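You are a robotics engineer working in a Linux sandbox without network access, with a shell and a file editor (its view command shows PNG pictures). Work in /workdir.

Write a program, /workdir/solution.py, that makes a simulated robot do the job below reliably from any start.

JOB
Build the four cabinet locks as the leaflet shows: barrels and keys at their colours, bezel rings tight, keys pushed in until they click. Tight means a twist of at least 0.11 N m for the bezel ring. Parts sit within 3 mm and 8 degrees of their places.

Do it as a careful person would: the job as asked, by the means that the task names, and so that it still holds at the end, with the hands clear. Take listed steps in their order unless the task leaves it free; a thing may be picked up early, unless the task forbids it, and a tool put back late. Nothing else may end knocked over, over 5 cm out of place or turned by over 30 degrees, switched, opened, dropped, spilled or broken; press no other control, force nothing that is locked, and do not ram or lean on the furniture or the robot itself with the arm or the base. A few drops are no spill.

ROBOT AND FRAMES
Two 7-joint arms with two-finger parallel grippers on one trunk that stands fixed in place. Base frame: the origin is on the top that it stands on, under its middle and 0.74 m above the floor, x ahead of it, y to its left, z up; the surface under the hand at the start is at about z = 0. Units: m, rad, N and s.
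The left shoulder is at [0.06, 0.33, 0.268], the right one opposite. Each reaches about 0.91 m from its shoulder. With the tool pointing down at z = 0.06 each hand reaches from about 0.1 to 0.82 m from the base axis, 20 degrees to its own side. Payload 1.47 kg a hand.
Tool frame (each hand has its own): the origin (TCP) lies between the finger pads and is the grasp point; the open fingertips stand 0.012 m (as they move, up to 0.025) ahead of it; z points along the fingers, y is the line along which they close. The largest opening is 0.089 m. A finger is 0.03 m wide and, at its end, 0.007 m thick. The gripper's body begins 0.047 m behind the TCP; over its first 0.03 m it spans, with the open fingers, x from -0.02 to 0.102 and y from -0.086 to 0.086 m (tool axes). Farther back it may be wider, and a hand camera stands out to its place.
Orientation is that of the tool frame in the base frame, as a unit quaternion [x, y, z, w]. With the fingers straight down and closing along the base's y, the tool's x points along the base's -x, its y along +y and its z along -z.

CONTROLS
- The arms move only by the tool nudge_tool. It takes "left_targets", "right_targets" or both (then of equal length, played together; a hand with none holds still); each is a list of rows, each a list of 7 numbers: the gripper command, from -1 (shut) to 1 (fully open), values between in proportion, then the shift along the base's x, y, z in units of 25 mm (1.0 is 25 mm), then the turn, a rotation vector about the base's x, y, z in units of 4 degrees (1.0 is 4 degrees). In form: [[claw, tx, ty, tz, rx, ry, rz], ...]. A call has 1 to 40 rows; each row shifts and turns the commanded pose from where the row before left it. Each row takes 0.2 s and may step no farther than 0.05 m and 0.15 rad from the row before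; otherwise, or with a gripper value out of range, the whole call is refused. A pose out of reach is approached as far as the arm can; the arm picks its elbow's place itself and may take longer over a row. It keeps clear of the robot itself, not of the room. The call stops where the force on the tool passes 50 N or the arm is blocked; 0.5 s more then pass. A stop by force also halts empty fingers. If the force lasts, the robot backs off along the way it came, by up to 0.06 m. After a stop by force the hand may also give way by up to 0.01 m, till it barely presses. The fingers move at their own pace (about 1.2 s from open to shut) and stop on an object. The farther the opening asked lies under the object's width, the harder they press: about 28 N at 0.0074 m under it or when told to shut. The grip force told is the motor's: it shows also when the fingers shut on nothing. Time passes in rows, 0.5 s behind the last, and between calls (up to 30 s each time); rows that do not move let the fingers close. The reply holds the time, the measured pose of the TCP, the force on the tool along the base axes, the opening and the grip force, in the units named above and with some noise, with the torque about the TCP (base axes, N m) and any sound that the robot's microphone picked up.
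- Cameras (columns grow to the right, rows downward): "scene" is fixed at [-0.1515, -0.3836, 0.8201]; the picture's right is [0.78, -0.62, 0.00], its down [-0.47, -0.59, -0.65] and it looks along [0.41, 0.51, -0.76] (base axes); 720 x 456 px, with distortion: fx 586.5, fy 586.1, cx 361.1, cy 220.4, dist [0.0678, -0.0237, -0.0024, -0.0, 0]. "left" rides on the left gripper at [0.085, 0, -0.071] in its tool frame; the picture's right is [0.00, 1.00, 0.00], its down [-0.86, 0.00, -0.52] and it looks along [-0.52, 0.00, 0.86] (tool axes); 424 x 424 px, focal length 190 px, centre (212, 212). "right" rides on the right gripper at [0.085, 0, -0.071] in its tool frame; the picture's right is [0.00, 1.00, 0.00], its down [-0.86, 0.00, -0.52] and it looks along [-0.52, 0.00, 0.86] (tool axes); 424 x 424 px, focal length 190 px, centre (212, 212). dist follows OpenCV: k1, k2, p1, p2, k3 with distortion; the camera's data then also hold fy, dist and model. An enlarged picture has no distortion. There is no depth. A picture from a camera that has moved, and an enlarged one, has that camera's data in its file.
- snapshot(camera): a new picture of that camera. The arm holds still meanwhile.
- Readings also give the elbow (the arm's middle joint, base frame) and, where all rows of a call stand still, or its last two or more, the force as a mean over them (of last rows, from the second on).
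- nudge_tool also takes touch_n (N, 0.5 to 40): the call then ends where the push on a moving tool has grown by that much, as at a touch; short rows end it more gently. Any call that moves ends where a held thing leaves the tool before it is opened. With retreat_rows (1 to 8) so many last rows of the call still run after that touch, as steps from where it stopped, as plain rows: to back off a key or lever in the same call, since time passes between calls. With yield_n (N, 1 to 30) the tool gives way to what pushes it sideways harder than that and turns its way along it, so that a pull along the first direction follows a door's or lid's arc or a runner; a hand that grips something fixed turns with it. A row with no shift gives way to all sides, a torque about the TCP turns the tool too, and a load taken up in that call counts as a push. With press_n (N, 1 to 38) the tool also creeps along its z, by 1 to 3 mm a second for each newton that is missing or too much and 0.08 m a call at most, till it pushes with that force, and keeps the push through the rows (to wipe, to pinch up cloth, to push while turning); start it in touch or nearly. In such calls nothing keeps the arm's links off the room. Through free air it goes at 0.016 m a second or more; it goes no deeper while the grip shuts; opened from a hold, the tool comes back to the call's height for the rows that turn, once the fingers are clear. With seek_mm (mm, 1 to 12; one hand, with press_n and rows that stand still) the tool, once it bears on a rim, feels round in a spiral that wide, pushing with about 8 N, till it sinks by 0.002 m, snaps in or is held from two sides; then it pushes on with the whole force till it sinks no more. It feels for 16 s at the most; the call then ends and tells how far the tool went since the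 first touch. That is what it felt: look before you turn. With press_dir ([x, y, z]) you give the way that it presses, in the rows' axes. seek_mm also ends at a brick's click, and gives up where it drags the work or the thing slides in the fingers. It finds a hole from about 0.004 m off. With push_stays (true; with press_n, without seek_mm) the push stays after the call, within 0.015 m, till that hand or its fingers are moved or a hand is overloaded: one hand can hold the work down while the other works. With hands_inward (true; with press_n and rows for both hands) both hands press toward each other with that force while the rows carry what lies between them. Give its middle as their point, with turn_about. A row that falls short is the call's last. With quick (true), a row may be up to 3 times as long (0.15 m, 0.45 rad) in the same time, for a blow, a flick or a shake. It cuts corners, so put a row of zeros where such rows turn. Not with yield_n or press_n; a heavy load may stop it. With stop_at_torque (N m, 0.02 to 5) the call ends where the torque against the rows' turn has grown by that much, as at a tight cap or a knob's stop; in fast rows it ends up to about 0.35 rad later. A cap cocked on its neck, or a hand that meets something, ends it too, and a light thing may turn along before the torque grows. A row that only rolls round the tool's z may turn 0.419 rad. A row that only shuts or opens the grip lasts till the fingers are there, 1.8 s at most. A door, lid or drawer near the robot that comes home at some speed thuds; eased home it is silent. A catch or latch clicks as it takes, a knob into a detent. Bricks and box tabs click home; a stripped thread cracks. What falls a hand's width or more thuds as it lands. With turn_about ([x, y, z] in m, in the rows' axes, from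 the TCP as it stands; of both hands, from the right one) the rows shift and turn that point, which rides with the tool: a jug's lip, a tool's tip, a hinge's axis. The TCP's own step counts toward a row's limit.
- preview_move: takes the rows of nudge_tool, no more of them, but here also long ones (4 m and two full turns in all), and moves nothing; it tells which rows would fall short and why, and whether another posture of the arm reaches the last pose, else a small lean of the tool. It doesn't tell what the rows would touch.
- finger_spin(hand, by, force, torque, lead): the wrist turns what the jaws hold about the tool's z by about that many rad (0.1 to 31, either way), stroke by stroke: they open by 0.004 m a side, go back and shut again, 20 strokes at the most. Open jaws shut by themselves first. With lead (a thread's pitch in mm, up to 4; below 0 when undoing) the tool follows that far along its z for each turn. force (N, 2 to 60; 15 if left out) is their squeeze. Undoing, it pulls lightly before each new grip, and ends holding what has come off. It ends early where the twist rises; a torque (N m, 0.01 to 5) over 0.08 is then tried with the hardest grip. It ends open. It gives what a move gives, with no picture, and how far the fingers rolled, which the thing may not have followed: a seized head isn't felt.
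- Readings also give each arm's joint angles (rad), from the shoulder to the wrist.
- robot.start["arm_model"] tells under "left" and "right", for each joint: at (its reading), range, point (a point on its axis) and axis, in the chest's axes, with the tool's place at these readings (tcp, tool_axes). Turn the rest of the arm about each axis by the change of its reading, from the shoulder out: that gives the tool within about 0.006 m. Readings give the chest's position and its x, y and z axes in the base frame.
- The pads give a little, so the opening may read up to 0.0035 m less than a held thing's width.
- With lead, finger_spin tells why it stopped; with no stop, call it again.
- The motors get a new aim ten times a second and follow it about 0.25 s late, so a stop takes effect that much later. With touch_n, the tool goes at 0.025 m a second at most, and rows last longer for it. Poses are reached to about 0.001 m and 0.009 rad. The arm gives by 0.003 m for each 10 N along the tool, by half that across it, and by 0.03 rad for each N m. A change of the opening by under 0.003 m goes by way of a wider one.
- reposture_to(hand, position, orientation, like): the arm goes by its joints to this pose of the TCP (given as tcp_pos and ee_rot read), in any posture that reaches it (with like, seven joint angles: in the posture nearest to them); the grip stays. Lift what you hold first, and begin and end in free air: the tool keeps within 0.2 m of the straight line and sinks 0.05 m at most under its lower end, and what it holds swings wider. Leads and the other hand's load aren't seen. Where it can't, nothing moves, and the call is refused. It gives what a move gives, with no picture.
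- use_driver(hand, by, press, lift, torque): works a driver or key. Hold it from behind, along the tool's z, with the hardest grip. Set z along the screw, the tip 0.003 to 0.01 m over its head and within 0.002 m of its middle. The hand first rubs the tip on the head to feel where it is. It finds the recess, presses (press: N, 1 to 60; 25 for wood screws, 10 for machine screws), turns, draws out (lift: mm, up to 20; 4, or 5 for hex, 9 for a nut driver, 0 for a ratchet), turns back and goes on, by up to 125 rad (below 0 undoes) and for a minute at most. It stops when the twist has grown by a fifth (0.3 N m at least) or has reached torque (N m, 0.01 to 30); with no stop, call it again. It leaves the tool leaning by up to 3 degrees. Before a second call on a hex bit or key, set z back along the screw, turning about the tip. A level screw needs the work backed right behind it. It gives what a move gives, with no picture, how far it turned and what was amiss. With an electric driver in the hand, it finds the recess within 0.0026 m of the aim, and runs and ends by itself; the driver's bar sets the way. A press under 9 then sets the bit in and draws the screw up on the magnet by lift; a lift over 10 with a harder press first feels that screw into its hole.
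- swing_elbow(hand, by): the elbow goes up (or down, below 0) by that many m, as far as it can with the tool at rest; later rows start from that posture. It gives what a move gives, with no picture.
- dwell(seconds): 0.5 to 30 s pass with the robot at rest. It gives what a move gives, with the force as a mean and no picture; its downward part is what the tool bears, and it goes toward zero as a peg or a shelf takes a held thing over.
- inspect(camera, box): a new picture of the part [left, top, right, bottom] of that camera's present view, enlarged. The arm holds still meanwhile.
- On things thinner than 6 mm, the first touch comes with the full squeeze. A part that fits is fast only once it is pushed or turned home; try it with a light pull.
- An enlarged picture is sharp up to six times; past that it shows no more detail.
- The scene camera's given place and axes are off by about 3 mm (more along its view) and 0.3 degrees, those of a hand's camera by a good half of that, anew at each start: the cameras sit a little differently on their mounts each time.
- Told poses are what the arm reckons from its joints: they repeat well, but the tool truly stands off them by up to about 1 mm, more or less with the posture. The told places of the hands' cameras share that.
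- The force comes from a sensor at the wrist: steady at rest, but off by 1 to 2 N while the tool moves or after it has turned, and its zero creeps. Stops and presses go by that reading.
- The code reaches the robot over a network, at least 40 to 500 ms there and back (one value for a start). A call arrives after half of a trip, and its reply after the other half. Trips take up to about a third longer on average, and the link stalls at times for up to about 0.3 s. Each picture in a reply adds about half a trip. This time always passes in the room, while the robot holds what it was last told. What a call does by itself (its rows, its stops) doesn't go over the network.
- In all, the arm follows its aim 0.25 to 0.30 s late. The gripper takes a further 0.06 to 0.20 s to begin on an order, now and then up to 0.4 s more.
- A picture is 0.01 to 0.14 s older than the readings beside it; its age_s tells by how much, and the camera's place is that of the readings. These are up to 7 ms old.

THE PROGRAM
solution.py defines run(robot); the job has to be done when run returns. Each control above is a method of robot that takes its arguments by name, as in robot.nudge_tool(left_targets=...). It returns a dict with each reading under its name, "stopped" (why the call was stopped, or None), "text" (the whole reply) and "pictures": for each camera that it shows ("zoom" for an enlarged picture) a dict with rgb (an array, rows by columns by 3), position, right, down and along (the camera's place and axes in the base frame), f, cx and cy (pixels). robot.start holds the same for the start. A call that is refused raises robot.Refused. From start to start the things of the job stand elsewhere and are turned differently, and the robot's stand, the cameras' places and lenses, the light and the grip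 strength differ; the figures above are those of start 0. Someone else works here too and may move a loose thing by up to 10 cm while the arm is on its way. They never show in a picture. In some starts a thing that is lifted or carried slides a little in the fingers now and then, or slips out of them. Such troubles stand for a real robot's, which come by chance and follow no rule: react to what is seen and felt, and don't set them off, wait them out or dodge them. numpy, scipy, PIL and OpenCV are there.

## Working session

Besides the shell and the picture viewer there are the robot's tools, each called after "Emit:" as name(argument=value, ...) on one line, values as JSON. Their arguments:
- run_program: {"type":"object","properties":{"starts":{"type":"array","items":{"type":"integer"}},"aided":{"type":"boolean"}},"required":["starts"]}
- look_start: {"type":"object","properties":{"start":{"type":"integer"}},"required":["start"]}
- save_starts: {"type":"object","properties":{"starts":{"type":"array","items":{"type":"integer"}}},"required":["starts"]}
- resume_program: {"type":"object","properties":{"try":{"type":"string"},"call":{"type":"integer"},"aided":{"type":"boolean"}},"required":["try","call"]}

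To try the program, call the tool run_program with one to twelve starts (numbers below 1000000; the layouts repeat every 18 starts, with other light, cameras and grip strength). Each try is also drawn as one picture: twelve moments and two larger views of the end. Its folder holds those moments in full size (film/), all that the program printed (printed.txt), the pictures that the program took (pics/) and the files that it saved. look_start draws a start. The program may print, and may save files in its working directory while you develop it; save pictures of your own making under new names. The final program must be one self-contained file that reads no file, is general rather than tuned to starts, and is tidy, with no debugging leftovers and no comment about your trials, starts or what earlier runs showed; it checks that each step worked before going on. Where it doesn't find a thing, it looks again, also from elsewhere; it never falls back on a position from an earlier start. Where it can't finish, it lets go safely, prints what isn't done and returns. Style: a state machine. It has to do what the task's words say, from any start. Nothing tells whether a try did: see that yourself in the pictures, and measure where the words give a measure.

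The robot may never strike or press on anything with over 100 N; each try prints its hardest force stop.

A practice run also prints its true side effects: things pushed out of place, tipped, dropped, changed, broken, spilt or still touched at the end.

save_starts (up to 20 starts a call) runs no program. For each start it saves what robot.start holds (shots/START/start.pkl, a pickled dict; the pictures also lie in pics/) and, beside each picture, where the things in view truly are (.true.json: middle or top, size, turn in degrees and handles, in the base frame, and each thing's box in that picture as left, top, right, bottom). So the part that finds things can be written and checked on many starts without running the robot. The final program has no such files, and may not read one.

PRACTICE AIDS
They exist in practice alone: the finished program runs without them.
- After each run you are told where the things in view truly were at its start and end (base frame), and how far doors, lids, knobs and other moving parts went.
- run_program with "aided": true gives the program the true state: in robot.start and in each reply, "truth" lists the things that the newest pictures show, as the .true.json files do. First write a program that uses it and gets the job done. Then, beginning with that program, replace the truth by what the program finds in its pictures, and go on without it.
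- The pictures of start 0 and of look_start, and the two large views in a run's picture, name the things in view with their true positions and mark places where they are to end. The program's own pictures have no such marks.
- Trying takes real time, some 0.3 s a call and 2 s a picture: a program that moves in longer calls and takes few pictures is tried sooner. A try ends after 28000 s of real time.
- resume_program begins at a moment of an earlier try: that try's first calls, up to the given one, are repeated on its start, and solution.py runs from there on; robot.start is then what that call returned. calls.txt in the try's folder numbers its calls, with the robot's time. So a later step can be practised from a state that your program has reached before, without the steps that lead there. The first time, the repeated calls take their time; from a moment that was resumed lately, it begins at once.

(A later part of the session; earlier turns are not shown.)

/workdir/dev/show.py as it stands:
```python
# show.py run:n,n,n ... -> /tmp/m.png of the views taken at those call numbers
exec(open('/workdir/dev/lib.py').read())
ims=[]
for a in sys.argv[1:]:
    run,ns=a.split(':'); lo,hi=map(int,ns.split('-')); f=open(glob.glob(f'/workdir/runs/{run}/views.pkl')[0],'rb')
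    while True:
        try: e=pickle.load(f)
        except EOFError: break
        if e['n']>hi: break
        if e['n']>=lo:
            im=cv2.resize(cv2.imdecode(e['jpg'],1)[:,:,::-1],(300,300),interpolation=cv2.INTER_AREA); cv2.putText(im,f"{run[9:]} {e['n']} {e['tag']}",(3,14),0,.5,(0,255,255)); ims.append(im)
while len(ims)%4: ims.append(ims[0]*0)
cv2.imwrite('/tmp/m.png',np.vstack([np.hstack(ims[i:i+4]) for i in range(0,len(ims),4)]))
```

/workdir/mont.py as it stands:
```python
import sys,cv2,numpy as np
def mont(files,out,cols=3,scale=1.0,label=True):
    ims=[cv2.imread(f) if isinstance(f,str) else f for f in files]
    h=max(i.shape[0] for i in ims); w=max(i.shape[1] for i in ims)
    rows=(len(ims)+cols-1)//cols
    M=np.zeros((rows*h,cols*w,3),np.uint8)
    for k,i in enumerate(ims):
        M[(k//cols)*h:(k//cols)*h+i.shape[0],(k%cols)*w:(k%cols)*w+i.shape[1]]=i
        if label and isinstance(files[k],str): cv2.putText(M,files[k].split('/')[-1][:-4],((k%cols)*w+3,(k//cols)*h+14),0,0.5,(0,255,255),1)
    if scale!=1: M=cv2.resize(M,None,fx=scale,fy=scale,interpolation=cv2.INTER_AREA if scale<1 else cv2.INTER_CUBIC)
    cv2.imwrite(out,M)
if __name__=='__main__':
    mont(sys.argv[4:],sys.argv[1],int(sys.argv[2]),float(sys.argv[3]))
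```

```bash
cd /workdir && cat src/80_* src/85_*; cat dev/x7.py dev/trace.py
```

```text
# ---------------------------------------------------------------------------- looking around

TILES = [(x, y) for y in (-0.315, -0.105, 0.105, 0.315) for x in (0.09, 0.29, 0.49)]
WIDER_TILES = [(x, y) for y in (-0.6, -0.42, -0.21, 0, 0.21, 0.42) for x in (0, 0.19, 0.39, 0.58)]


class Scout:
    """Takes the cameras around and keeps track of where things are."""

    def __init__(self, hands):
        self.hands, self.room = hands, Room(hands)
        self.fixture, self.colours = None, None
        self.parts, self.fixed, self.first_views = [], [], []

    def refresh(self, *without):
        """Brings the room's map up to date, leaving out some parts."""
        self.room.furnish([piece for part in self.parts + self.fixed if part not in without for piece in part.pieces()])

    def finder(self, views):
        known = [(part.kind.shape, part.pose) for part in self.parts + self.fixed]
        return Finder(views, self.room, [(WHOLE_FIXTURE, self.fixture)] + known)

    def photo_from(self, hands, poses, costs, point, field, opening):
        """A view of the point from the best of these tool poses that a hand can reach, or None."""
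        poses, hand = np.array(poses), hands[0]
        sight = np.linspace(at(hand.mount), carry(inv(poses[0]), point), 12)[:8]
        points = tool_points(hand, opening)
        costs = np.where(self.room.headroom(poses, points, 10) > 0.015, costs, np.inf)
        reached = self.room.reach(self.room.options(hands, poses[:, None], costs, np.r_[points, sight]), poses[:, None])
        if reached and abs(reached[0].width - opening) > 0.02:
            reached[0].set_opening(opening)
        return reached and reached[0].photo(point, field)

    def overview(self, spot):
        """A view of the bench around a spot from high above, with the fingers out of the picture."""
        point, poses, costs = np.r_[spot[:2], 0], [], []
        inward = (HUB - point) / max(norm(HUB - point), 0.25)
        for lean, roll in itertools.product((0.06, 0.13, 0.22), range(0, 360, 30)):
            way = unit(0.4 * Z + lean * inward)
            poses.append(pointed(shift(point + 0.41 * way) @ tool_turn(roll), -way) @ inv(self.hands[0].mount))
            costs.append(15 * lean + 1.5 * (roll % 90 > 0))
        return self.photo_from(self.hands, poses, costs, point, 0.3, FULL_OPENING)

    def overviews(self, spots):
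        views = [view for view in map(self.overview, spots) if view]
        for hand in self.hands:
            hand.set_opening(min(hand.opening, SLIM_OPENING))
        return views

    def close_look(self, point, unlike=(), hands=None, yaw=None, distance=0.1, field=0.08):
        """A view of a point from near by: from another side than those views, or with that yaw of the tool."""
        poses, costs = [], []
        for way, pitch in itertools.product(range(0, 360, 20), (0, -20, -40, -55, 15)):
            poses.append(shift(point) @ tool_turn(way, pitch) @ shift(-distance * Z))
            sight = at(poses[-1] @ self.hands[0].mount) - point
            costs.append(abs(pitch) / 10 + (0 if yaw is None else abs((way - yaw + 180) % 360 - 180) / 20)
                         + sum(max(0, 35 - angle(sight, view.eye - point)) / 3 for view in unlike))
        return self.photo_from(hands or self.hands, poses, costs, point, field, SLIM_OPENING)

    def map_bench(self, views):
        """Finds the fixture, the boards and the leaflet; False if the fixture does not show."""
        self.first_views, self.fixture = views, find_fixture(views)
        self.colours = None if self.fixture is None else mark_colours(views, self.fixture)
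        if not self.colours:
            return False
        for piece in find_boards(views) + [carry(self.fixture, piece) for piece in FIXTURE.pieces()]:
            stamp(self.room.floor, piece)
        x, y, _ = at(self.fixture)
        self.room.walls = [np.array([[0, -1, 0, -y - 0.595]]), np.array([[-1, 0, 0, -x - 0.45]]),
                           np.array([[0, 1, 0, y - 0.62], [0, 0, 1, LEAFLET_HEIGHT]])]
        leaflet = find_leaflet(views)
        self.room.leaflet = leaflet_planes(shift((x + 0.17) * X), 2) if leaflet is None else leaflet_planes(leaflet)
        self.refresh()
        return True

    def calibrate(self, earlier):
        """Measures each camera's seat and colour cast on the fixture, and corrects the earlier views."""
        found = []
        plate = carry(self.fixture, np.array(list(itertools.product((-12, 0, 12, 22), (-56, 0, 56), [10]))) * MM)
        for hand in sorted(self.hands, key=lambda hand: -abs(hand.posture - hand.rest).max()):
            views = [self.close_look(at(self.fixture) + 0.016 * Z, (), [hand], hand.arm.side * yaw, distance, field)
                     for distance, field, yaws in ((0.2, 0.24, (20, 140, 260)), (0.1, 0.13, (260, 140, 20)))
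                     for yaw in yaws]
            views = [view for view in views if view]
            if not views:
                raise Mishap(f"the {hand.name} camera could not be brought over the fixture")
            skew, fixture = calibrate(views, self.fixture)
            hand.mount, hand.grey = hand.mount @ skew, np.median([view.tones(plate) for view in views], (0, 1))
            found.append(fixture)
            for view in earlier:
                if view.owner is hand:
                    view.camera, view.grey = view.camera @ skew, hand.grey
        self.fixture = levelled(np.mean(found, axis=0))

    def sightings(self, views, sorts, group, least):
        """What may be parts of these sorts in views from above, the likeliest first."""
        finders = [self.finder([view]) for view in views if sorts]
        return likeliest(part for finder in finders for spot in finder.busy_spots()
                         for part in finder.candidates(sorts, spot, group) if part.score > least)

    def changes(self, views, sorts):
        """Parts of these sorts wherever views from above show something that the first ones did not."""
        found = [Part(*sort, shift(spot), change(view, self.first_views, spot)) for view in views if sorts
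                 for spot in self.finder([view]).busy_spots() if view.shows(spot, 25) for sort in sorts]
        return likeliest(part for part in found if part.score > 0.25)

    def find_cups(self, views):
        for cup in self.sightings(views, [(CUPS, None)], 0, 0.5):
            if height_at(self.room.floor, at(cup.pose)) > 0 and not cup.among(self.fixed):
                self.fixed.append(Part(CUPS, None, shift(at(cup.pose))))
        self.refresh()

    def identify(self, views, point, missing):
        """The new part that the views show near the point, or None.  Only missing ones may have fallen."""
        finder, found = self.finder(views), []
        for group, sorts in enumerate((SORTS, missing, missing)):
            found = likeliest(found + [part for part in finder.candidates(sorts, point, group, 3 if group else 1)
                                       if not self.known(part) and (len(views) < 2 or self.borne(part))])
            if found and found[0].score > found[0].kind.sure:
                break
        return found[0] if found else None

    def examine(self, point, wanted):
        """Looks at a spot from two sides, in doubt from three, and notes the part that is there, if any."""
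        views = []
        for least in (0.3, 0.36, 0.42):
            views += filter(None, [self.close_look(point, views)])
            part = views and self.identify(views, point, self.missing(wanted))
            if not part or part.score < least - 0.06 * bool(part.colour):
                return
            if len(views) > 1 and part.score > part.kind.sure:
                break
            point = at(part.pose)
        self.note(part)

    def verify(self, part):
        """A part as it shows from two sides near its supposed pose, in doubt from others; also those views."""
        views, found = [], []
        for _ in range(4):
            views += filter(None, [self.close_look(at(part.pose), views)])
            if len(views) > 1:
                found.append((Finder(views[-2:]).locate(*part.sort, part.pose), views[-2:]))
                if found[-1][0].score > 0.55:
                    break
        if not found:
            raise Mishap(f"no camera can be brought over the {part}")
        return max(found, key=lambda seen: seen[0].score)

    def known(self, part):
        """Whether the part is one that is noted already, loose or built in."""
        return part.among(self.parts + [thing for thing in self.fixed if str(thing) == str(part)])

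    def borne(self, part):
        """Whether the part rests on something, and neither floats nor sinks into the bench."""
        return -0.006 < part.level() < height_at(self.room.heights[-2], at(part.pose)) + 0.006

    def note(self, part):
        """Adds a loose part; one that is on a level surface is set exactly on it."""
        axis, flat = part.pose[:3, 2], part.kind is KEYS and abs(part.pose[2, 1]) > 0.975
        if part.kind is not KEYS or flat:
            part.pose = shift(at(part.pose)) @ turn(Z, heading(axis)) @ turn(Y, tilt(part.pose)) @ turn(Z, 90 * flat)
        standing = tilt(part.pose) < 5 or tilt(part.pose) > 175
        if standing:
            part.pose = pointed(part.pose, Z * np.sign(axis[2]))
        under = height_at(self.room.floor, at(part.pose) if standing else carry(part.pose, part.kind.points))
        if under.min() == under.max() and abs(part.level() - under.max()) < 3 * MM:
            part.pose = shift((under.max() - part.level()) * Z) @ part.pose
        if part.kind is KEYS and tilt(part.pose) < 5 and part.level() < 0.014 and not part.among(self.fixed):
            self.fixed.append(Part(HOLDERS, None, part.pose))
        if part.kind is HOUSINGS:
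            self.fixed = [thing for thing in self.fixed if thing.kind is not CUPS or not part.among([thing])]
        self.parts.append(part)
        self.refresh()

    def forget(self, part):
        self.parts = [other for other in self.parts if other is not part]
        self.refresh()

    def missing(self, wanted):
        return list(collections.Counter(wanted) - collections.Counter(part.sort for part in self.parts))

    def hunt(self, views, wanted):
        """Examines what may be a wanted part in these views; gives whether all are now known."""
        standing, fallen, faint = (functools.partial(self.sightings, group=group, least=least)
                                   for group, least in ((0, 0.45), (1, 0.33), (0, 0.25)))
        for leads in (standing, self.changes, fallen, faint):
            tried = []
            for part in leads(views, self.missing(wanted)):
                if sum(not other.among(self.parts) for other in tried) >= 3 + len(views) / 2:
                    break
                if part.sort in self.missing(wanted) and not (self.known(part) or part.among(tried)):
                    tried.append(part)
                    self.examine(at(part.pose), wanted)
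        return not self.missing(wanted)


# ---------------------------------------------------------------------------- grasps

AROUND = range(0, 360, 15)
PITCHES = [*range(-150, 151, 15), -22, -8, 8, 22]
PLAY = 0.009
TIP_CORNERS = np.array([[-0.015, 0, TIP, 1], [0.015, 0, TIP, 1]])

# A way to hold a part: the tool's turns about its axis, and in mm the width between the pads,
# the height of the held spot on the axis and how far that should lie behind the fingertips.
Grip = collections.namedtuple("Grip", "spins width height depth cost")
GRIPS = {HOUSINGS: [Grip(AROUND, 21, 16, 14, 0), Grip(AROUND, 28, -1.5, 8, 5)],
         BARRELS: [Grip(AROUND, 14.4, 14.7, 10, 0), Grip(AROUND, 12.8, 0, 8, 5)],
         RINGS: [Grip(AROUND, 28.6, 4.5, 8, 0), Grip(AROUND, 28.6, -4.5, 8, 3)],
         KEYS: [Grip((0, 180), 6.2, 7, 14, 0), Grip((90, 270), 23.2, 0, 8, 6), Grip((90, 270), 7, -29.5, 3, 12)]}


def pad_spots(grip):
    """Where on the pads the part may be held, as (cost, point in the tool frame), the best first."""
    spots = [(0.2 * abs(depth - grip.depth) + 0.1 * abs(side) + 0.3 * max(0, 5 - min(depth, 15 - abs(side))) ** 2,
              np.array([side * MM, 0, TIP - depth * MM]))
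             for side in (0, -6, 6, -10, 10, -13.5, 13.5) for depth in (1.2, 2, 3, 5, 6.5, 8, 10, 14)]
    return sorted(spots, key=lambda spot: spot[0])


def pitch_of(held):
    """How far the tool leans, camera down, when the part that it holds like that is upright."""
    return np.degrees(np.arctan2(-held[..., 0, 2], -held[..., 2, 2]))


def grasps(room, part, pitches):
    """For each way of turning the tool, its best pose on the part; also the widths and costs."""
    tools, widths, costs = [], [], []
    points = np.concatenate(part.pieces())
    for grip in GRIPS[part.kind]:
        width = grip.width * MM
        fingers, body = finger_points(width, width + PLAY), body_points(width + PLAY)
        turns = np.array([part.pose @ shift(grip.height * MM * Z) @ tool_turn(spin, pitch)
                          for spin in grip.spins for pitch in pitches])
        turns = turns[tilt(turns) > 118]
        best, cost = turns.copy(), np.full(len(turns), np.inf)
        for spot_cost, spot in pad_spots(grip):
            index = np.flatnonzero(cost > spot_cost)
            poses = turns[index] @ shift(-spot)
            x, y, z = np.moveaxis((points - at(poses)[:, None]) @ poses[:, :3, :3], 2, 0)
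            clear = ~((abs(y) > width / 2 + 0.5 * MM) & (abs(x) < 0.017) & (z < TIP + 2 * MM)).any(1)
            clear &= room.off_columns(shift(part.kind.lift * Z) @ poses, fingers)
            index, poses = index[clear], poses[clear]
            past_foot = ((inv(part.pose) @ poses)[:, 2] @ TIP_CORNERS.T).min(1) < part.kind.foot
            total = spot_cost + room.crowding(poses, fingers, body) + 5 * past_foot
            better = total < cost[index]
            best[index[better]], cost[index[better]] = poses[better], total[better]
        tools.append(best)
        widths.append(np.full(len(best), width))
        pitch = pitch_of(inv(best) @ part.pose)
        costs.append(cost + grip.cost + (180 - tilt(best)) / 20 + 5 * abs(best[:, 2, 1])
                     + abs(pitch) / 18 + 3 * (pitch > 35) + 3 * (abs(pitch) > 65) + 9 * (abs(pitch) > 125))
    return np.concatenate(tools), np.concatenate(widths), np.concatenate(costs)


def approach(tools, clearance=0.03):
    """The way to each tool pose: a pose from which the camera sees the spot, one straight above, itself."""
    hover, near = tools.copy(), tools.copy()
    near[..., 2, 3] += clearance
    hover[..., :3, 3] += (max(clearance, 0.03) + 0.04) * (Z - tools[..., :3, 2] * [1, 1, 0])
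    return np.stack([hover, near, tools], -3)


def ways_down(pose, spins=AROUND):
    """For each of the tool's turns against an upright pose, the approach that brings the fingertips down to it."""
    return approach(np.array([pose @ shift(TIP * Z) @ tool_turn(spin) for spin in spins]))


def shortfall(room, tools, span):
    """How far above these poses the tool has to stop, so that its fingers can open."""
    return np.maximum(0, 1.5 * MM - room.headroom(tools, finger_points(span, span + PLAY), 1))


def release_costs(room, tools, span, slack):
    """A cost for letting go at each of these tool poses, or at most slack above it."""
    short, tools = shortfall(room, tools, span), tools.copy()
    tools[:, 2, 3] += short
    return (room.crowding(tools, finger_points(span, span + PLAY), body_points(span + PLAY))
            + np.where(short > slack, np.inf, short / 0.01))


def free_spots(room, near):
    """Some spots on the bare bench, in easy reach, with room for the fingers all round."""
    spots = raised(np.array(list(itertools.product(np.arange(0.17, 0.46, 0.02), np.arange(-0.4, 0.41, 0.02)))), 0)
    heights = room.heights[MARGINS.index(10)]
    free = (height_at(heights, spots[:, None] + raised(circle(0.014), 0)) == 0).all(1)
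    free &= (height_at(heights, spots[:, None] + raised(circle(0.026), 0)) < 0.012).all(1)
    free &= (spots @ room.leaflet[:, :3].T - room.leaflet[:, 3]).max(1) > 0.05
    for hand in room.hands:
        free &= norm((spots - hand.arm.shoulder)[:, :2], axis=1) > 0.27
    chosen = []
    for spot in sorted(spots[free], key=lambda spot: norm(spot - HUB) + 0.5 * norm(spot - near)):
        if all(norm(spot - other) > 0.05 for other in chosen):
            chosen.append(spot)
    return chosen[:10]


def retake_costs(room, places):
    """A cost for laying a part down where no hand can come at its top from low down, to stand it up."""
    costs, hands, points = np.zeros(len(places)), room.hands, body_points(SLIM_OPENING)
    for lean in (45, 60):
        tools = np.array([shift(at(place)) @ tool_turn(heading(place[:3, 2]), -lean) @ shift(-TIP_CORNERS[0, :3])
                          for place in places])
        crowding = room.crowding(tools, finger_points(0, SLIM_OPENING), points)
        good = [index for _, index, _ in room.options(hands, approach(tools), crowding, points)]
        costs += 4 * ~np.isin(range(len(places)), good)
    return costs


def measure_load(hand):
    """Looks at how the part sits in the fingers; gives whether its turn about its axis is known."""
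    part, guess, axes = hand.load, hand.pose @ hand.held, hand.pose[:3, :3]
    view, shape = hand.photo(carry(guess, Z * (part.kind.foot + part.kind.top) / 2), 0.07), part.kind.shape
    hand.check_load()
    lean, pads = 2 if part.kind is BARRELS else 0.5, carry(hand.pose, (TIP - 0.006) * Z)
    options = [(0, fit(view, shape, guess, doubt((0.8, 0.5, 0.3), (lean, 1, 1), axes)))]
    for drop, swing in itertools.product((0, 3, 6, 9), (0, -10, 10)):
        start = shift(-drop * MM * Z) @ turned_about(guess, pads, axes[:, 1], swing)
        loose = doubt((1.5, 0.5, 2), (lean, 5 if swing else 0.7, 1), axes)
        rough = fit(view.coarse(pads, 0.35 * MM), shape, start, loose, (2.2, 1.6, 1.2))
        options.append((0.18 if swing else 0.08, fit(view, shape, start, loose, (0.8, 0.5), rough)))
    pose = max(options, key=lambda option: support(view, shape, option[1]) - option[0])[1]
    slant = angle(pose[:3, 2], view.eye - at(pose))
    if part.kind is HOUSINGS and 25 < slant < 70 or part.kind is BARRELS and slant < 70:
        share, spun = fit_spin(view, HOUSING_FOOT if part.kind is HOUSINGS else SLOT, pose, 0.5)
        if share > hand.turn_score:
            pose, hand.turn_score = pose @ turn(Z, heading((inv(pose) @ spun)[:3, 0])), share
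    hand.held = inv(hand.pose) @ pose
    return part.kind is KEYS or hand.turn_score > 0.3


def sight(hand, part, reach):
    """Where the hand's camera, from its present pose, sees a part whose height is known; also the view."""
    view, shape = hand.photo(at(part.pose), 0.08), part.kind.shape
    firmness = doubt((4, 4, 0.1), (0.3, 0.3, 3))
    rough = slide(view.coarse(at(part.pose)), shape, part.pose, reach, part.colour, part.kind.paint)
    poses = [fit(view, shape, start, firmness) for start in (part.pose, rough)]
    seen = [Finder([view]).rate(*part.sort, [pose]) for pose in poses]
    return max(seen, key=lambda part: part.score), view


MAXMIS=59
def EXPERIMENT(job,L):
    """practice only: parts fall just after their lift; one barrel is left turned"""
    G=globals(); rng=np.random.default_rng(int(abs(job.robot.start['pictures']['scene']['position'][1])*1e6)); done=set()
    plan={(k,c) for k,n in zip((HOUSINGS,BARRELS,RINGS,KEYS),G.get('DROPS',(4,1,2,2))) for c in rng.choice(list(COLOURS),n,False)}
    f=job.carry
    def carry_():
        key=(job.lock.step.kind,job.lock.colour); h=job.hand
        if key in plan and key not in done:
            done.add(key); h.glide(shift(np.r_[rng.normal(0,.005,2),rng.uniform(-.03,.0)])@h.aim@turn(X,rng.normal(0,8))); h.set_opening(h.width+.012); h.set_opening(0); L('DROPPED',h.load)
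        return f()
    job.carry=carry_; g=job.insert
    def insert():
        L('READY',job.hand.load,0); return g()
    job.insert=insert
    ns=Lock.note_skew; sk={rng.choice(list(COLOURS)):rng.choice([-40,25,75])} if G.get('SKEW',1) else {}; L('skew',sk)
    Lock.note_skew=lambda s,p:ns(s,p@turn(Z,sk.get(s.colour,0)) if s.step.kind is BARRELS else p)
    ph=Hand.photo; seen=[]
    def photo(h,*a):
        v=ph(h,*a)
        for t in LAST['r'].get('truth') or []:
            k=(t['name'],np.round(t['centre'],2).tolist())
            if t.get('tilt',0)>8 and 'leaflet' not in t['name'] and t['centre'][2]<.045 and k not in seen: seen.append(k); L('  TRUE',t['centre'],t['tilt'],t['name'])
        return v
    Hand.photo=photo


# ---- development tracing (not part of the final program)
import pickle as _pk, time as _tm, traceback as _tb, resource as _rs
def run(robot):
    t0=_tm.time(); out=open('trace.txt','w'); meta=[]; tag=['']; clock=[0.0]
    def L(*a): print(f'{_tm.time()-t0:5.0f} {clock[0]:5.0f}',*a,file=out,flush=True)
    globals()['L']=L
    mm=lambda v:(np.asarray(v)*1000).round(1).tolist()
    P=lambda p:f'{mm(at(p))} tilt {tilt(p):.1f} yaw {heading(p[:3,0]):.1f}'
    last=globals()['LAST']={}; ncall=[0]; globals()['TAG']=tag
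    class Proxy:
        Refused=robot.Refused; start=robot.start
        def __getattr__(s,n):
            def f(**k):
                ncall[0]+=1
                try: r=getattr(robot,n)(**k)
                except robot.Refused as e: L('  REFUSED',n,str(e)[:200]); raise
                last['r']=r; clock[0]=r.get('time_s',clock[0]); t=r.get('text','')
                if r.get('stopped') or 'heard' in t: L('  !',ncall[0],n,r.get('stopped'),t[t.find('heard'):][:60].split('\n')[0] if 'heard' in t else '')
                if n=='finger_spin': L('  spin',' | '.join(x for x in t.split('\n') if not x.startswith(('left_','right_','chest','time'))),r[k['hand']+'_joint angles'][6],r[k['hand']+'_tcp_pos'])
                return r
            return f
    def wrap(owner,name,after):
        f=owner[name] if isinstance(owner,dict) else getattr(owner,name)
        def g(*a,**k):
            r=f(*a,**k); after(r,*a,**k); return r
        owner.__setitem__(name,g) if isinstance(owner,dict) else setattr(owner,name,g)
    def ph(v,h,point,field):
        meta.append(dict(n=ncall[0],tag=tag[0],hand=h.name,cam=v.camera,told=camera_pose(last['r']['pictures']['zoom']),f=v.focal,c=v.centre,screens=v.screens,grey=h.grey,pose=h.pose,aim=h.aim,point=point,held=h.held,load=h.load and str(h.load),truth=last['r'].get('truth'),jpg=cv2.imencode('.png',v.rgb)[1] if tag[0]!='survey' or field<.1 else cv2.imencode('.jpg',v.rgb,[1,98])[1]))
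        _pk.dump(meta.pop(),pics); pics.flush()
    pics=open('views.pkl','wb'); G=globals()
    wrap(Hand,'photo',ph)
    wrap(Hand,'feel',lambda r,h,t,f,*a:L(f'  feel #{ncall[0]} left {r*1000:.1f} off',mm(at(h.pose)-at(t))[:2],'F',h.force.round(1).tolist(),'w',mm(h.width)))
    wrap(Hand,'move',lambda r,h,*t:norm(at(h.pose)-at(h.aim))>.0012 and L('  landed off',mm(at(h.pose)-at(h.aim))))
    wrap(Hand,'set_opening',lambda r,h,o:o==0 and L('  shut',mm(h.width),'F',h.force.round(1).tolist()))
    wrap(Hand,'reposture',lambda r,h,p,q:abs(h.posture-q).max()>.4 and L('  posture off',q.round(2),h.posture.round(2)))
    wrap(Scout,'note',lambda r,s,p:L(f'  note #{ncall[0]}',p,P(p.pose),f'{p.score:.2f}'))
    wrap(Scout,'examine',lambda r,s,p,w:L(f'  examined #{ncall[0]}',mm(p)))
    wrap(Scout,'calibrate',lambda r,s,e:L('  fixture',P(s.fixture),s.colours))
    wrap(G,'sight',lambda r,h,p,reach:L(f'  sight #{ncall[0]}',p,mm(at(r[0].pose)-at(p.pose)),f'{r[0].score:.2f}'))
    wrap(G,'fit_spin',lambda r,v,s,p,pl:L(f'  fit_spin {r[0]:.2f} yaw {half_turn(heading(r[1][:3,0])):.1f}'))
    wrap(Job,'reach_grasp',lambda r,j,p:L('  grasp',j.hand.name,P(r[0]),'held',P(inv(r[0])@p.pose),'q',j.hand.posture.round(2).tolist()))
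    def mis(r,j,t):
        L('MISHAP',t)
        if j.mishaps>=G.get('MAXMIS',8): raise RuntimeError('too many mishaps')
    wrap(Job,'after',mis)
    wrap(Finder,'locate',lambda r,f,k,c,p:tag[0]=='check' and L(f'  check #{ncall[0]}',r,P(inv(p)@r.pose),f'{r.score:.2f}'))
    ml=G['measure_load']
    def ml2(h):
        b=h.held; r=ml(h); L(f'  load #{ncall[0]}',mm(at(h.held)-at(b)),f'swing {angle(b[:3,2],h.held[:3,2]):.1f}',r); return r
    G['measure_load']=ml2
    for st in State:
        n=st.name.lower()
        if n=='done': continue
        def mk(n,f):
            def g(j):
                tag[0]=n
                if n!='choose': L(n.upper(),f'#{ncall[0]}',j.lock and j.lock.colour,j.part)
                return f(j)
            return g
        setattr(Job,n,mk(n,getattr(Job,n)))
    job=Job(Proxy())
    if 'EXPERIMENT' in G: G['EXPERIMENT'](job,L)
    try:
        job.run()
    except Exception:
        L(_tb.format_exc()); print('CRASH')
    L('END mishaps',job.mishaps,'cpu',round(_tm.process_time()),'MB',_rs.getrusage(0).ru_maxrss//1024,[l.done for l in job.locks])
```

```bash
cd /workdir && cat dev/pk.sh; timeout 60 dev/pk.sh 030_start10 "blue bezel" | head -60; timeout 100 python dev/show.py 030_start10:1020-1033
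```

```text
#!/bin/bash
# pk.sh RUN_start "colour part" : trace of the picks of that part
cut -c7-150 /workdir/runs/$1/trace.txt | awk -v p="$2" '/ [A-Z_]+ #/{on=($0~p)} on' | grep -v -E "landed|SEARCH|RECOVER|REFUSED|CARRY|READY|CHECK|PICK|examined|  ! " | sed 's/stopped in row [0-9]* ([a-z]* hand): //; s/; the comm.*//; s/ q \[.*//; s/  */ /g'
 1500 grasp right [182.0, 253.0, 29.3] tilt 172.0 yaw -40.3 held [0.6, 0.0, 23.0] tilt 172.0 yaw 60.2
 1502 sight #1009 bezel ring [-0.6, 0.1, 0.0] 0.90
 1505 feel #1011 left 0.2 off [0.2, -0.2] F [-0.2, 0.1, 0.1] w 37.3
 1507 shut 28.3 F [0.0, -0.1, 0.0]
 1513 shut 0.0 F [0.1, 0.1, -0.4]
 1513 DROPPED bezel ring
 1514 TRUE [0.195, 0.271, 0.007] 180 bezel ring
 1514 MISHAP the bezel ring is no longer in the fingers
 1536 note #1033 bezel ring [195.4, 270.7, 6.5] tilt 0.0 yaw -149.1 0.65
 1539 grasp right [196.1, 268.2, 29.3] tilt 172.0 yaw 105.9 held [-0.6, 0.0, 23.0] tilt 172.0 yaw -104.9
 1541 sight #1038 bezel ring [0.2, -0.2, 0.0] 0.62
 1544 feel #1040 left -0.7 off [-0.1, -0.1] F [-0.2, 0.4, 0.2] w 38.0
 1545 shut 28.1 F [-0.1, 0.2, 0.4]
 1548 load #1045 [-0.1, 0.2, -0.2] swing 0.1 False
 1551 INSERT #1047 blue bezel ring
 1552 load #1049 [-0.0, 0.1, -0.0] swing 0.3 False
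 1553 sight #1051 blue barrel [0.6, 0.5, -0.0] 0.84
 1556 feel #1053 left 10.7 off [0.6, 0.0] F [0.2, 0.0, 0.1] w 28.1
 1558 feel #1056 left 10.8 off [-0.2, 0.2] F [-0.3, 0.1, 0.5] w 28.1
 1561 feel #1059 left 10.8 off [0.5, 0.2] F [0.3, 0.3, 0.5] w 28.1
 1564 feel #1062 left 10.7 off [-0.2, 0.4] F [-0.4, -0.3, 0.8] w 28.1
 1567 feel #1065 left 10.6 off [-0.0, 0.2] F [0.2, 0.2, 0.9] w 28.1
 1568 MISHAP the bezel ring did not go in
 1571 SET_ASIDE #1067 blue bezel ring
 1572 load #1069 [0.3, 0.0, -0.3] swing 0.2 False
 1580 feel #1073 left 3.7 off [0.1, -0.1] F [-0.2, 0.2, 0.3] w 28.1
 1586 TRUE [0.209, -0.06, 0.007] 180 bezel ring
 1594 note #1085 bezel ring [209.5, -59.9, 6.5] tilt 0.0 yaw 164.1 0.65
 1596 grasp right [209.5, -59.9, 28.0] tilt 180.0 yaw -45.9 held [-0.0, 0.0, 21.5] tilt 180.0 yaw 150.0
 1598 sight #1090 bezel ring [-0.4, 0.1, 0.0] 0.65
 1601 feel #1092 left -1.0 off [-0.0, -0.2] F [-0.1, -0.1, -0.1] w 37.3
 1602 shut 28.8 F [-0.3, -0.4, 0.2]
 1606 load #1097 [0.3, 0.1, -0.3] swing 0.3 False
 1607 INSERT #1099 blue bezel ring
 1608 load #1101 [0.4, -0.0, -0.3] swing 0.3 False
 1609 sight #1103 blue barrel [0.6, 0.3, 0.0] 0.75
 1612 feel #1105 left 11.3 off [0.2, 0.1] F [-0.1, -0.1, 0.6] w 28.8
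 1615 feel #1108 left 11.1 off [0.7, 0.3] F [-0.4, 0.2, 0.5] w 28.8
 1618 feel #1111 left 11.2 off [0.2, 0.3] F [-0.1, -0.1, 0.6] w 28.8
 1621 feel #1114 left 11.2 off [0.2, 0.7] F [-0.1, 0.2, 0.7] w 28.8
 1624 feel #1117 left 11.1 off [-0.0, 0.2] F [-0.1, -0.1, 0.6] w 28.8
 1624 MISHAP the bezel ring did not go in
 1629 load #1121 [0.2, 0.0, -0.2] swing 0.1 False
 1630 INSERT #1123 blue bezel ring
 1631 load #1125 [-0.2, -0.0, 0.2] swing 0.1 False
 1632 sight #1127 blue barrel [0.7, 0.7, 0.0] 0.79
 1635 feel #1129 left 11.2 off [0.6, 0.5] F [-0.3, -0.1, 0.5] w 28.8
 1638 feel #1132 left 11.1 off [0.1, 0.3] F [-0.3, -0.1, 0.6] w 28.8
 1641 feel #1135 left 11.3 off [0.2, 0.6] F [0.0, 0.1, 0.7] w 28.8
 1644 feel #1138 left 11.2 off [-0.2, 0.5] F [-0.2, 0.2, 0.7] w 28.8
 1647 feel #1141 left 11.2 off [0.4, 0.3] F [-0.3, -0.3, 0.8] w 28.8
 1648 MISHAP the bezel ring did not go in
 1651 SET_ASIDE #1143 blue bezel ring
 1652 load #1145 [0.2, -0.0, -0.2] swing 0.2 False
 1659 feel #1149 left 4.1 off [0.1, 0.2] F [0.1, 0.1, 0.2] w 28.8
 1673 note #1161 bezel ring [210.1, -39.6, 6.5] tilt 0.0 yaw 72.1 0.65
 1676 grasp right [210.1, -39.6, 28.0] tilt 180.0 yaw 132.1 held [-0.0, 0.0, 21.5] tilt 180.0 yaw 60.0
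 1677 sight #1166 bezel ring [0.2, -0.6, 0.0] 0.62
 1680 feel #1168 left -0.4 off [-0.1, -0.2] F [-0.1, 0.1, -0.1] w 38.0
 1681 shut 28.3 F [-0.6, -0.1, 0.5]
```

```bash
cd /workdir && cat src/30_*; cat dev/lib.py dev/show.py
```

```text
# ---------------------------------------------------------------------------- pictures

PAD = 80
CAMERA_PLAY = 0.5 * MM
THIRDS = np.full(3, 1 / 3, np.float32)
BENCH_GREY = np.float32([-0.1, 0, 0.07])


class View:
    """A picture, its camera's pose (x right, y down, z along) and its brightness slopes."""

    def __init__(self, rgb, camera, focal, centre, screens=(), grey=BENCH_GREY, owner=None):
        self.rgb, self.camera, self.focal, self.centre = rgb, camera, focal, np.array(centre)
        self.screens, self.grey, self.owner = screens, grey, owner
        self.size = np.array(rgb.shape[1::-1])

    eye = property(lambda self: at(self.camera))
    logs = property(lambda self: self.developed()[0])
    slopes = property(lambda self: self.developed()[1])
    faint = property(lambda self: self.developed()[2])

    @functools.lru_cache(maxsize=6)
    def developed(self):
        """The logarithms of the colours, their slopes, and the slope of a faint edge."""
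        logs = cv2.GaussianBlur(np.log(self.rgb.astype(np.float32) + 15), (0, 0), 0.8)
        du, dv = (cv2.Scharr(logs, cv2.CV_32F, *order, scale=1 / 32) for order in ((1, 0), (0, 1)))
        return logs, (du, dv), 0.004 + 2 * float(np.median(np.hypot(du[::3, ::3], dv[::3, ::3])))

    def project(self, points):
        local = (points - self.eye) @ self.camera[:3, :3]
        return self.centre - 0.5 + self.focal * local[..., :2] / np.maximum(local[..., 2:], 1e-3)

    def on_level(self, pixels, height):
        """Where the rays through the pixels meet a level plane."""
        flat = (np.atleast_2d(pixels) + 0.5 - self.centre) / self.focal
        rays = raised(flat, 1) @ self.camera[:3, :3].T
        return self.eye + rays * (height - self.eye[2]) / rays[:, 2:]

    def grain(self, point):
        """The size of a pixel at that point."""
        return (point - self.eye) @ self.camera[:3, 2] / self.focal

    def shows(self, points, border=2):
        pixels = self.project(points)
        shown = ((pixels > border) & (pixels < self.size - 1 - border)).all(-1)
        for planes in self.screens:
            shown &= ~behind(points.reshape(-1, 3), self.eye, planes).reshape(shown.shape)
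        return shown

    def coarse(self, point, grain=0.55 * MM):
        """The same view, reduced until a pixel at the point is about that large."""
        side = 16 * max(4, round(self.size[0] * self.grain(point) / grain / 16))
        return self.reduced(side) if side < 0.8 * self.size[0] else self

    @functools.lru_cache(maxsize=4)
    def reduced(self, side):
        scale = side / self.size[0]
        rgb = cv2.resize(self.rgb.astype(np.float32), (side, side), interpolation=cv2.INTER_AREA)
        return View(rgb, self.camera, self.focal * scale, self.centre * scale, self.screens, self.grey)

    def tones(self, points):
        """The logarithms of red, green and blue at the points."""
        return sample(self.logs, self.project(points))

    def tint(self, colour):
        """1 where the picture has that colour, else 0."""
        return self.masks()[colour].astype(np.float32)

    def tint_around(self, colour, pixel, radius):
        return cv2.getRectSubPix(self.tint(colour), (2 * radius + 1,) * 2, np.clip(pixel, 0, self.size - 1).tolist())

    @functools.lru_cache(maxsize=6)
    def masks(self):
        logs = self.logs - self.grey
        red, blue = (logs[..., k] - logs[..., 1] for k in (0, 2))
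        yellowish = -blue - 1.5 * red > 0.1
        return {"red": (red > 0.38) & (red + blue > 0.3),
                "yellow": yellowish & (red > 0) & (blue < -0.38),
                "green": (red < -0.1) & (blue < -0.07) & (red + blue < -0.3),
                "blue": (blue - red > 0.28) & (blue > 0.12),
                "wood": ~yellowish & (red > 0.17) & (blue < -0.18) & (red - blue > 0.45) & (red + blue < 0.22)}

    def edges(self, shape, pose):
        """The shape's visible samples: points, pixels, normals, weights, dark sides."""
        rows = shape.outline(pose, self.eye)
        rows = rows[self.shows(rows[:, :3])]
        pixels = self.project(rows[:, :3])
        along = self.project(rows[:, :3] + 0.1 * MM * rows[:, 3:6]) - pixels
        length = norm(along, axis=1) * self.grain(at(pose)) / (0.1 * MM)
        weights = rows[:, 6] * np.minimum(length, 1) * shape.spacing / MM
        return rows[:, :3], pixels, unit(along)[:, ::-1] * [-1, 1], weights, rows[:, 7] > 0

    def strength(self, pixels, normals, dark, offsets):
        """How strong an edge runs across each normal, at each offset along it."""
        spots = pixels[:, None] + normals[:, None] * offsets[:, None]
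        du, dv = (sample(slope, spots) for slope in self.slopes)
        nu, nv = normals[:, :1, None], normals[:, 1:, None]
        across = du * nu + dv * nv
        return edge_strength(across, dv * nu - du * nv) * (~dark[:, None] | (across @ THIRDS > 0))

    @functools.lru_cache(maxsize=2)
    def fields(self):
        """Per pixel, 0..255 for an edge in each of 16 directions: any edge, and dark to light."""
        du, dv = self.slopes
        slope = np.sqrt((du * du + dv * dv) @ THIRDS)
        scale = 255 / (0.5 * cv2.dilate(slope, np.ones((5, 5), np.uint8)) + 0.5 * slope + self.faint)
        plain, rising, falling = [], [], []
        for c, s in circle(1)[:24:3].tolist():
            across = du * c + dv * s
            plain.append(np.pad((scale * edge_strength(across, dv * c - du * s)).astype(np.uint8), PAD))
            rising.append(plain[-1] * np.pad(across @ THIRDS > 0, PAD))
            falling.append(plain[-1] - rising[-1])
        return plain * 2, rising + falling


def sample(image, pixels):
    grid = pixels.reshape(-1, pixels.shape[-2], 2).astype(np.float32)
    values = cv2.remap(image, grid, None, cv2.INTER_LINEAR, borderMode=cv2.BORDER_REPLICATE)
    return values.reshape(pixels.shape[:-1] + image.shape[2:])


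def edge_strength(across, along):
    return np.maximum(np.sqrt(across ** 2 @ THIRDS) - 0.8 * np.sqrt(along ** 2 @ THIRDS), 0)


def match(view, shape, pose, reach):
    """Pairs the shape's samples with the picture's edges within reach.

    Gives the points, the directions across their edges, the gaps in those directions,
    the samples' weights and how clear (0..1) the edge found for each is.
    """
    points, pixels, normals, weights, dark = view.edges(shape, pose)
    if len(points) == 0:
        return points, points, weights, weights, weights
    grain = view.grain(at(pose))
    span = max(reach / grain, 1.5)
    offsets = np.linspace(-span, span, 2 * int(np.ceil(span / 0.7)) + 1)
    strength = view.strength(pixels, normals, dark, offsets)
    before, here, after = strength[:, :-2], strength[:, 1:-1], strength[:, 2:]
    clarity = np.where((here >= before) & (here > after), here ** 2 / (here ** 2 + view.faint ** 2), 0)
    best = (clarity * here ** 0.25 * np.exp(-1.5 * (offsets[1:-1] / span) ** 2)).argmax(1)
    before, here, after, clarity = (a[np.arange(len(best)), best] for a in (before, here, after, clarity))
    fraction = np.clip((after - before) / (2 * (2 * here - before - after) + 1e-9), -0.5, 0.5)
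    gaps = offsets[best + 1] + fraction * (offsets[1] - offsets[0])
    flat = (pixels + 0.5 - view.centre) / view.focal
    across = np.c_[normals, -(normals * flat).sum(1)] @ view.camera[:3, :3].T
    return points, across, gaps * view.grain(points), weights, clarity


def support(view, shape, pose, explained=()):
    """The share (0..1) of the shape's outline that the picture bears out.

    Where it runs along explained edges (rows of pixel and normal), it gets a low share.
    """
    grain = view.grain(at(pose))
    slack = max(0.3 * MM, 0.8 * grain)
    points, across, gaps, weights, clarity = match(view, shape, pose, 2.5 * slack)
    shares = clarity * np.exp(-0.5 * (gaps / slack) ** 2)
    if len(explained) and len(points):
        near = cdist(view.project(points), explained[:, :2]) < 1.2 * MM / grain + 1.5
        parallel = abs(across @ view.camera[:3, :2] @ explained[:, 2:].T) > 0.93
        shares = np.where((near & parallel).any(1), 0.3 * shares, shares)
    return float(weights @ shares / (weights.sum() + 3))


def pull(view, shape, pose, reach):
    """Normal equations for the step that lays the shape on the picture's edges."""
    points, across, gaps, weights, clarity = match(view, shape, pose, reach)
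    noise = max(0.3 * reach, 0.6 * view.grain(at(pose)))
    weights = weights * clarity / (1 + (gaps / noise) ** 2) / (2.5 * noise) ** 2
    rows = np.c_[across, np.cross(points - at(pose), across)]
    return rows.T @ (rows * weights[:, None]), rows.T @ (weights * gaps)


def doubt(millimetres, degrees, axes=np.eye(3)):
    """How firmly a fit keeps to its first guess, from its spread along and about three axes."""
    spread = np.r_[np.array(millimetres) * MM, np.radians(degrees)]
    both = np.kron(np.eye(2), axes)
    return both @ np.diag(spread ** -2.0) @ both.T


def fit(view, shape, guess, firmness, reaches=(2, 1.4, 1, 0.7, 0.5, 0.5), start=None):
    """The pose near the guess at which the shape's outline lies on the picture's edges."""
    pose = guess if start is None else start
    for reach in reaches:
        matrix, vector = pull(view, shape, pose, reach * MM)
        pose = nudged(pose, np.linalg.solve(firmness + matrix, firmness @ step_between(pose, guess) + vector))
    return pose


def fit_together(views, shape, guess, firmness, reaches, poses):
    """Like fit, with a pose for each view: they are turned alike, but their cameras may stand a little off."""
    count = len(views)
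    for reach in reaches:
        offsets = at(np.array(poses)) - at(np.mean(poses, axis=0))
        matrix = block_diag(firmness, np.eye(3 * count) / CAMERA_PLAY ** 2)
        vector = np.r_[firmness @ step_between(np.mean(poses, axis=0), guess), -offsets.ravel() / CAMERA_PLAY ** 2]
        effects = [np.c_[np.eye(6), np.kron(which, np.eye(6, 3))] for which in np.eye(count)]
        for view, pose, effect in zip(views, poses, effects):
            stiffness, force = pull(view, shape, pose, reach * MM)
            matrix, vector = matrix + effect.T @ stiffness @ effect, vector + effect.T @ force
        poses = [nudged(pose, effect @ np.linalg.solve(matrix, vector)) for pose, effect in zip(poses, effects)]
    return poses


def fit_spin(view, shape, pose, play):
    """Turns the shape about its own z to where it suits the view best; gives (share, pose)."""
    firmness = doubt((play, play, 0.2), (0.3, 0.3, 8), pose[:3, :3])
    poses = [fit(view, shape, pose @ turn(Z, spin), firmness, (2 * play, play, 0.5)) for spin in range(-90, 90, 10)]
    best = max(poses, key=lambda pose: support(view, shape, pose))
    best = fit(view, shape, best, firmness, (0.5, 0.5, 0.4))
    return support(view, shape, best), best


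def silhouette(pixels, size):
    return cv2.fillConvexPoly(np.zeros(size, np.uint8), cv2.convexHull(np.round(pixels).astype(np.int32)), 1)


def agreement(view, shape, pose, span, colour=None, paint=None):
    """How well (0..1) the outline suits the picture, for each shift of up to span pixels.

    With a colour, the piece spanned by the points of paint has to have it.
    """
    _, pixels, normals, weights, dark = view.edges(shape, pose)
    fields = view.fields()
    sector = np.round(np.arctan2(normals[:, 1], normals[:, 0]) * 8 / np.pi).astype(int) % 16
    corners = np.round(pixels).astype(int) + PAD - span
    total = np.zeros((2 * span + 1, 2 * span + 1), np.float32)
    for (u, v), k, weight, d in zip(corners.tolist(), sector.tolist(), weights.tolist(), dark.tolist()):
        total += weight * fields[d][k][v:v + 2 * span + 1, u:u + 2 * span + 1]
    if colour:
        spots = view.project(carry(pose, paint))
        middle, radius = spots.mean(0), int(np.ptp(spots, axis=0).max() / 1.6) + 1
        stencil = silhouette(spots - middle + radius, (2 * radius + 1,) * 2).astype(np.float32)
        filled = cv2.matchTemplate(view.tint_around(colour, middle, span + radius), stencil, cv2.TM_CCORR)
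        total *= np.minimum(1, 1.25 * filled / stencil.sum())
    return total / np.float32(255 * (weights.sum() + 3))


def slide(view, shape, pose, reach, colour=None, paint=None):
    """Slides the outline over the picture; gives the best pose within reach at the same height."""
    span = min(int(reach / view.grain(at(pose))) + 1, PAD)
    pixel = view.project(at(pose)) + cv2.minMaxLoc(agreement(view, shape, pose, span, colour, paint))[3] - span
    return moved_to(pose, view.on_level(pixel, pose[2, 3])[0])


import sys,glob,pickle,time,json
sys.path[:0]=['/workdir/dev','/workdir']
for _f in sorted(glob.glob('/workdir/src/*.py')): exec(compile(open(_f).read(),_f,'exec'))
from mont import mont
np.set_printoptions(precision=4,suppress=True,linewidth=200)
def mkview(p,mount=np.eye(4)):
    c=np.eye(4); c[:3]=np.array([p[k] for k in('right','down','along','position')]).T
    return View(p['rgb'],c@mount,p['f'],(p['cx'],p['cy']))
def loadpic(f):
    f=f[:-4] if f.endswith('.png') else f
    d=json.load(open(f+'.json')); d['rgb']=cv2.imread(f+'.png')[:,:,::-1].copy(); return d
def draw(view,items,centre=None,size=0.06,out=420,text=''):
    """items: (shape,pose)"""
    if centre is None: c=view.size/2-.5; half=view.size[0]/2
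    else: c=view.project(centre); half=size/2/view.grain(centre)
    s=out/2/half; M=np.array([[s,0,out/2-s*c[0]],[0,s,out/2-s*c[1]]])
    im=cv2.warpAffine(view.rgb[:,:,::-1].astype(np.float32),M,(out,out),flags=cv2.INTER_CUBIC).clip(0,255)
    im=(255*(im/max(im.max(),1))**.75).astype(np.uint8).copy()
    for k,(sh,po) in enumerate(items):
        for u in view.edges(sh,po)[1]:
            u=M@[*u,1]; cv2.circle(im,(int(u[0]*16),int(u[1]*16)),12,[(0,0,255),(0,255,0),(255,0,255),(0,255,255)][k%4],-1,cv2.LINE_AA,4)
    cv2.putText(im,text,(3,14),0,.5,(0,255,255)); return im
def tune(make,params,cases,firm,rounds=3,step=0.15,fixed=()):
    """cases: list of [views,pose]; maximises support over dims"""
    def total(p,keep=False):
        sh=make(**p); s=[]
        for c in cases:
            po=fit(c[0],sh,c[2] if len(c)>2 else c[1],firm,(0.8,0.5),start=c[1]); s.append(support(c[0],sh,po))
            if keep: c[1]=po
        return np.mean(s)
    for r in range(rounds):
        for k in params:
            if k in fixed: continue
            d=np.array([-2,-1,0,1,2])*step; v=[total({**params,k:params[k]+x}) for x in d]
            a,b,_=np.polyfit(d,v,2); params[k]=round(float(params[k]+(np.clip(-b/2/a,d[0],d[-1]) if a<0 else d[np.argmax(v)])),2)
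        print(round(total(params,True),3),params,flush=True)
    return params
class FakeRobot:
    class Refused(Exception): pass
    def __init__(s,i): s.start=pickle.load(open(f'/workdir/shots/{i}/start.pkl','rb'))
def layout(i):
    T=[]
    for c in ('scene','left','right'):
        d=json.load(open(f'/workdir/shots/{i}/pics/000_{c}.true.json')); d=d if isinstance(d,list) else d[[k for k in d if isinstance(d[k],list)][0]]
        for t in d:
            if not any(u['name']==t['name'] and u['centre']==t['centre'] for u in T): T.append(t)
    return T
RUNS=(38,40,43,44,45,48,49,50,52)
def load10(n):
    truth,log,sk,F=pickle.load(open(f'/workdir/runs/010_start{n}/log.pkl','rb'))
    for e in log: e['v']=View(e['rgb'],e['told']@sk[e['hand']],e['f'],e['c'],e['screens'])
    for h in HANDS:
        g=np.median([e['v'].tones(carry(F,np.array([[x,y,10] for x in(-12,0,12,22) for y in(-56,0,56)])*MM)) for e in log if e['tag']=='calib' and e['hand']==h],(0,1))
        for e in log:
            if e['hand']==h: e['v'].grey=g
    return truth,log,F
def kind_of(name):
    k=[k for k in (HOUSINGS,BARRELS,RINGS,KEYS) if k.name in name]; return (k[0],name.split()[0] if k[0].paint is not None else None) if k else (None,None)
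def floor_of(F):
    fl=np.zeros(MAP_SIZE,np.float32); x,y,_=at(F)
    for p in [raised(oblong(.228,.128,0,(x+.029,y+s*.235)),.008) for s in(-1,1)]+[carry(F,p) for p in FIXTURE.pieces()]: stamp(fl,p)
    return fl
ORDER=(HOUSINGS,BARRELS,RINGS,KEYS)
def views_of(run):
    f=open(glob.glob(f'/workdir/runs/{run}*/views.pkl')[0],'rb'); out=[]
    while True:
        try: e=pickle.load(f)
        except EOFError: return out
        e['v']=View(cv2.imdecode(e.pop('jpg'),1),e['cam'],e['f'],e['c'],e['screens'],e['grey']); out.append(e)
# show.py run:n,n,n ... -> /tmp/m.png of the views taken at those call numbers
exec(open('/workdir/dev/lib.py').read())
ims=[]
for a in sys.argv[1:]:
    run,ns=a.split(':'); lo,hi=map(int,ns.split('-')); f=open(glob.glob(f'/workdir/runs/{run}/views.pkl')[0],'rb')
    while True:
        try: e=pickle.load(f)
        except EOFError: break
        if e['n']>hi: break
        if e['n']>=lo:
            im=cv2.resize(cv2.imdecode(e['jpg'],1)[:,:,::-1],(300,300),interpolation=cv2.INTER_AREA); cv2.putText(im,f"{run[9:]} {e['n']} {e['tag']}",(3,14),0,.5,(0,255,255)); ims.append(im)
while len(ims)%4: ims.append(ims[0]*0)
cv2.imwrite('/tmp/m.png',np.vstack([np.hstack(ims[i:i+4]) for i in range(0,len(ims),4)]))
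```

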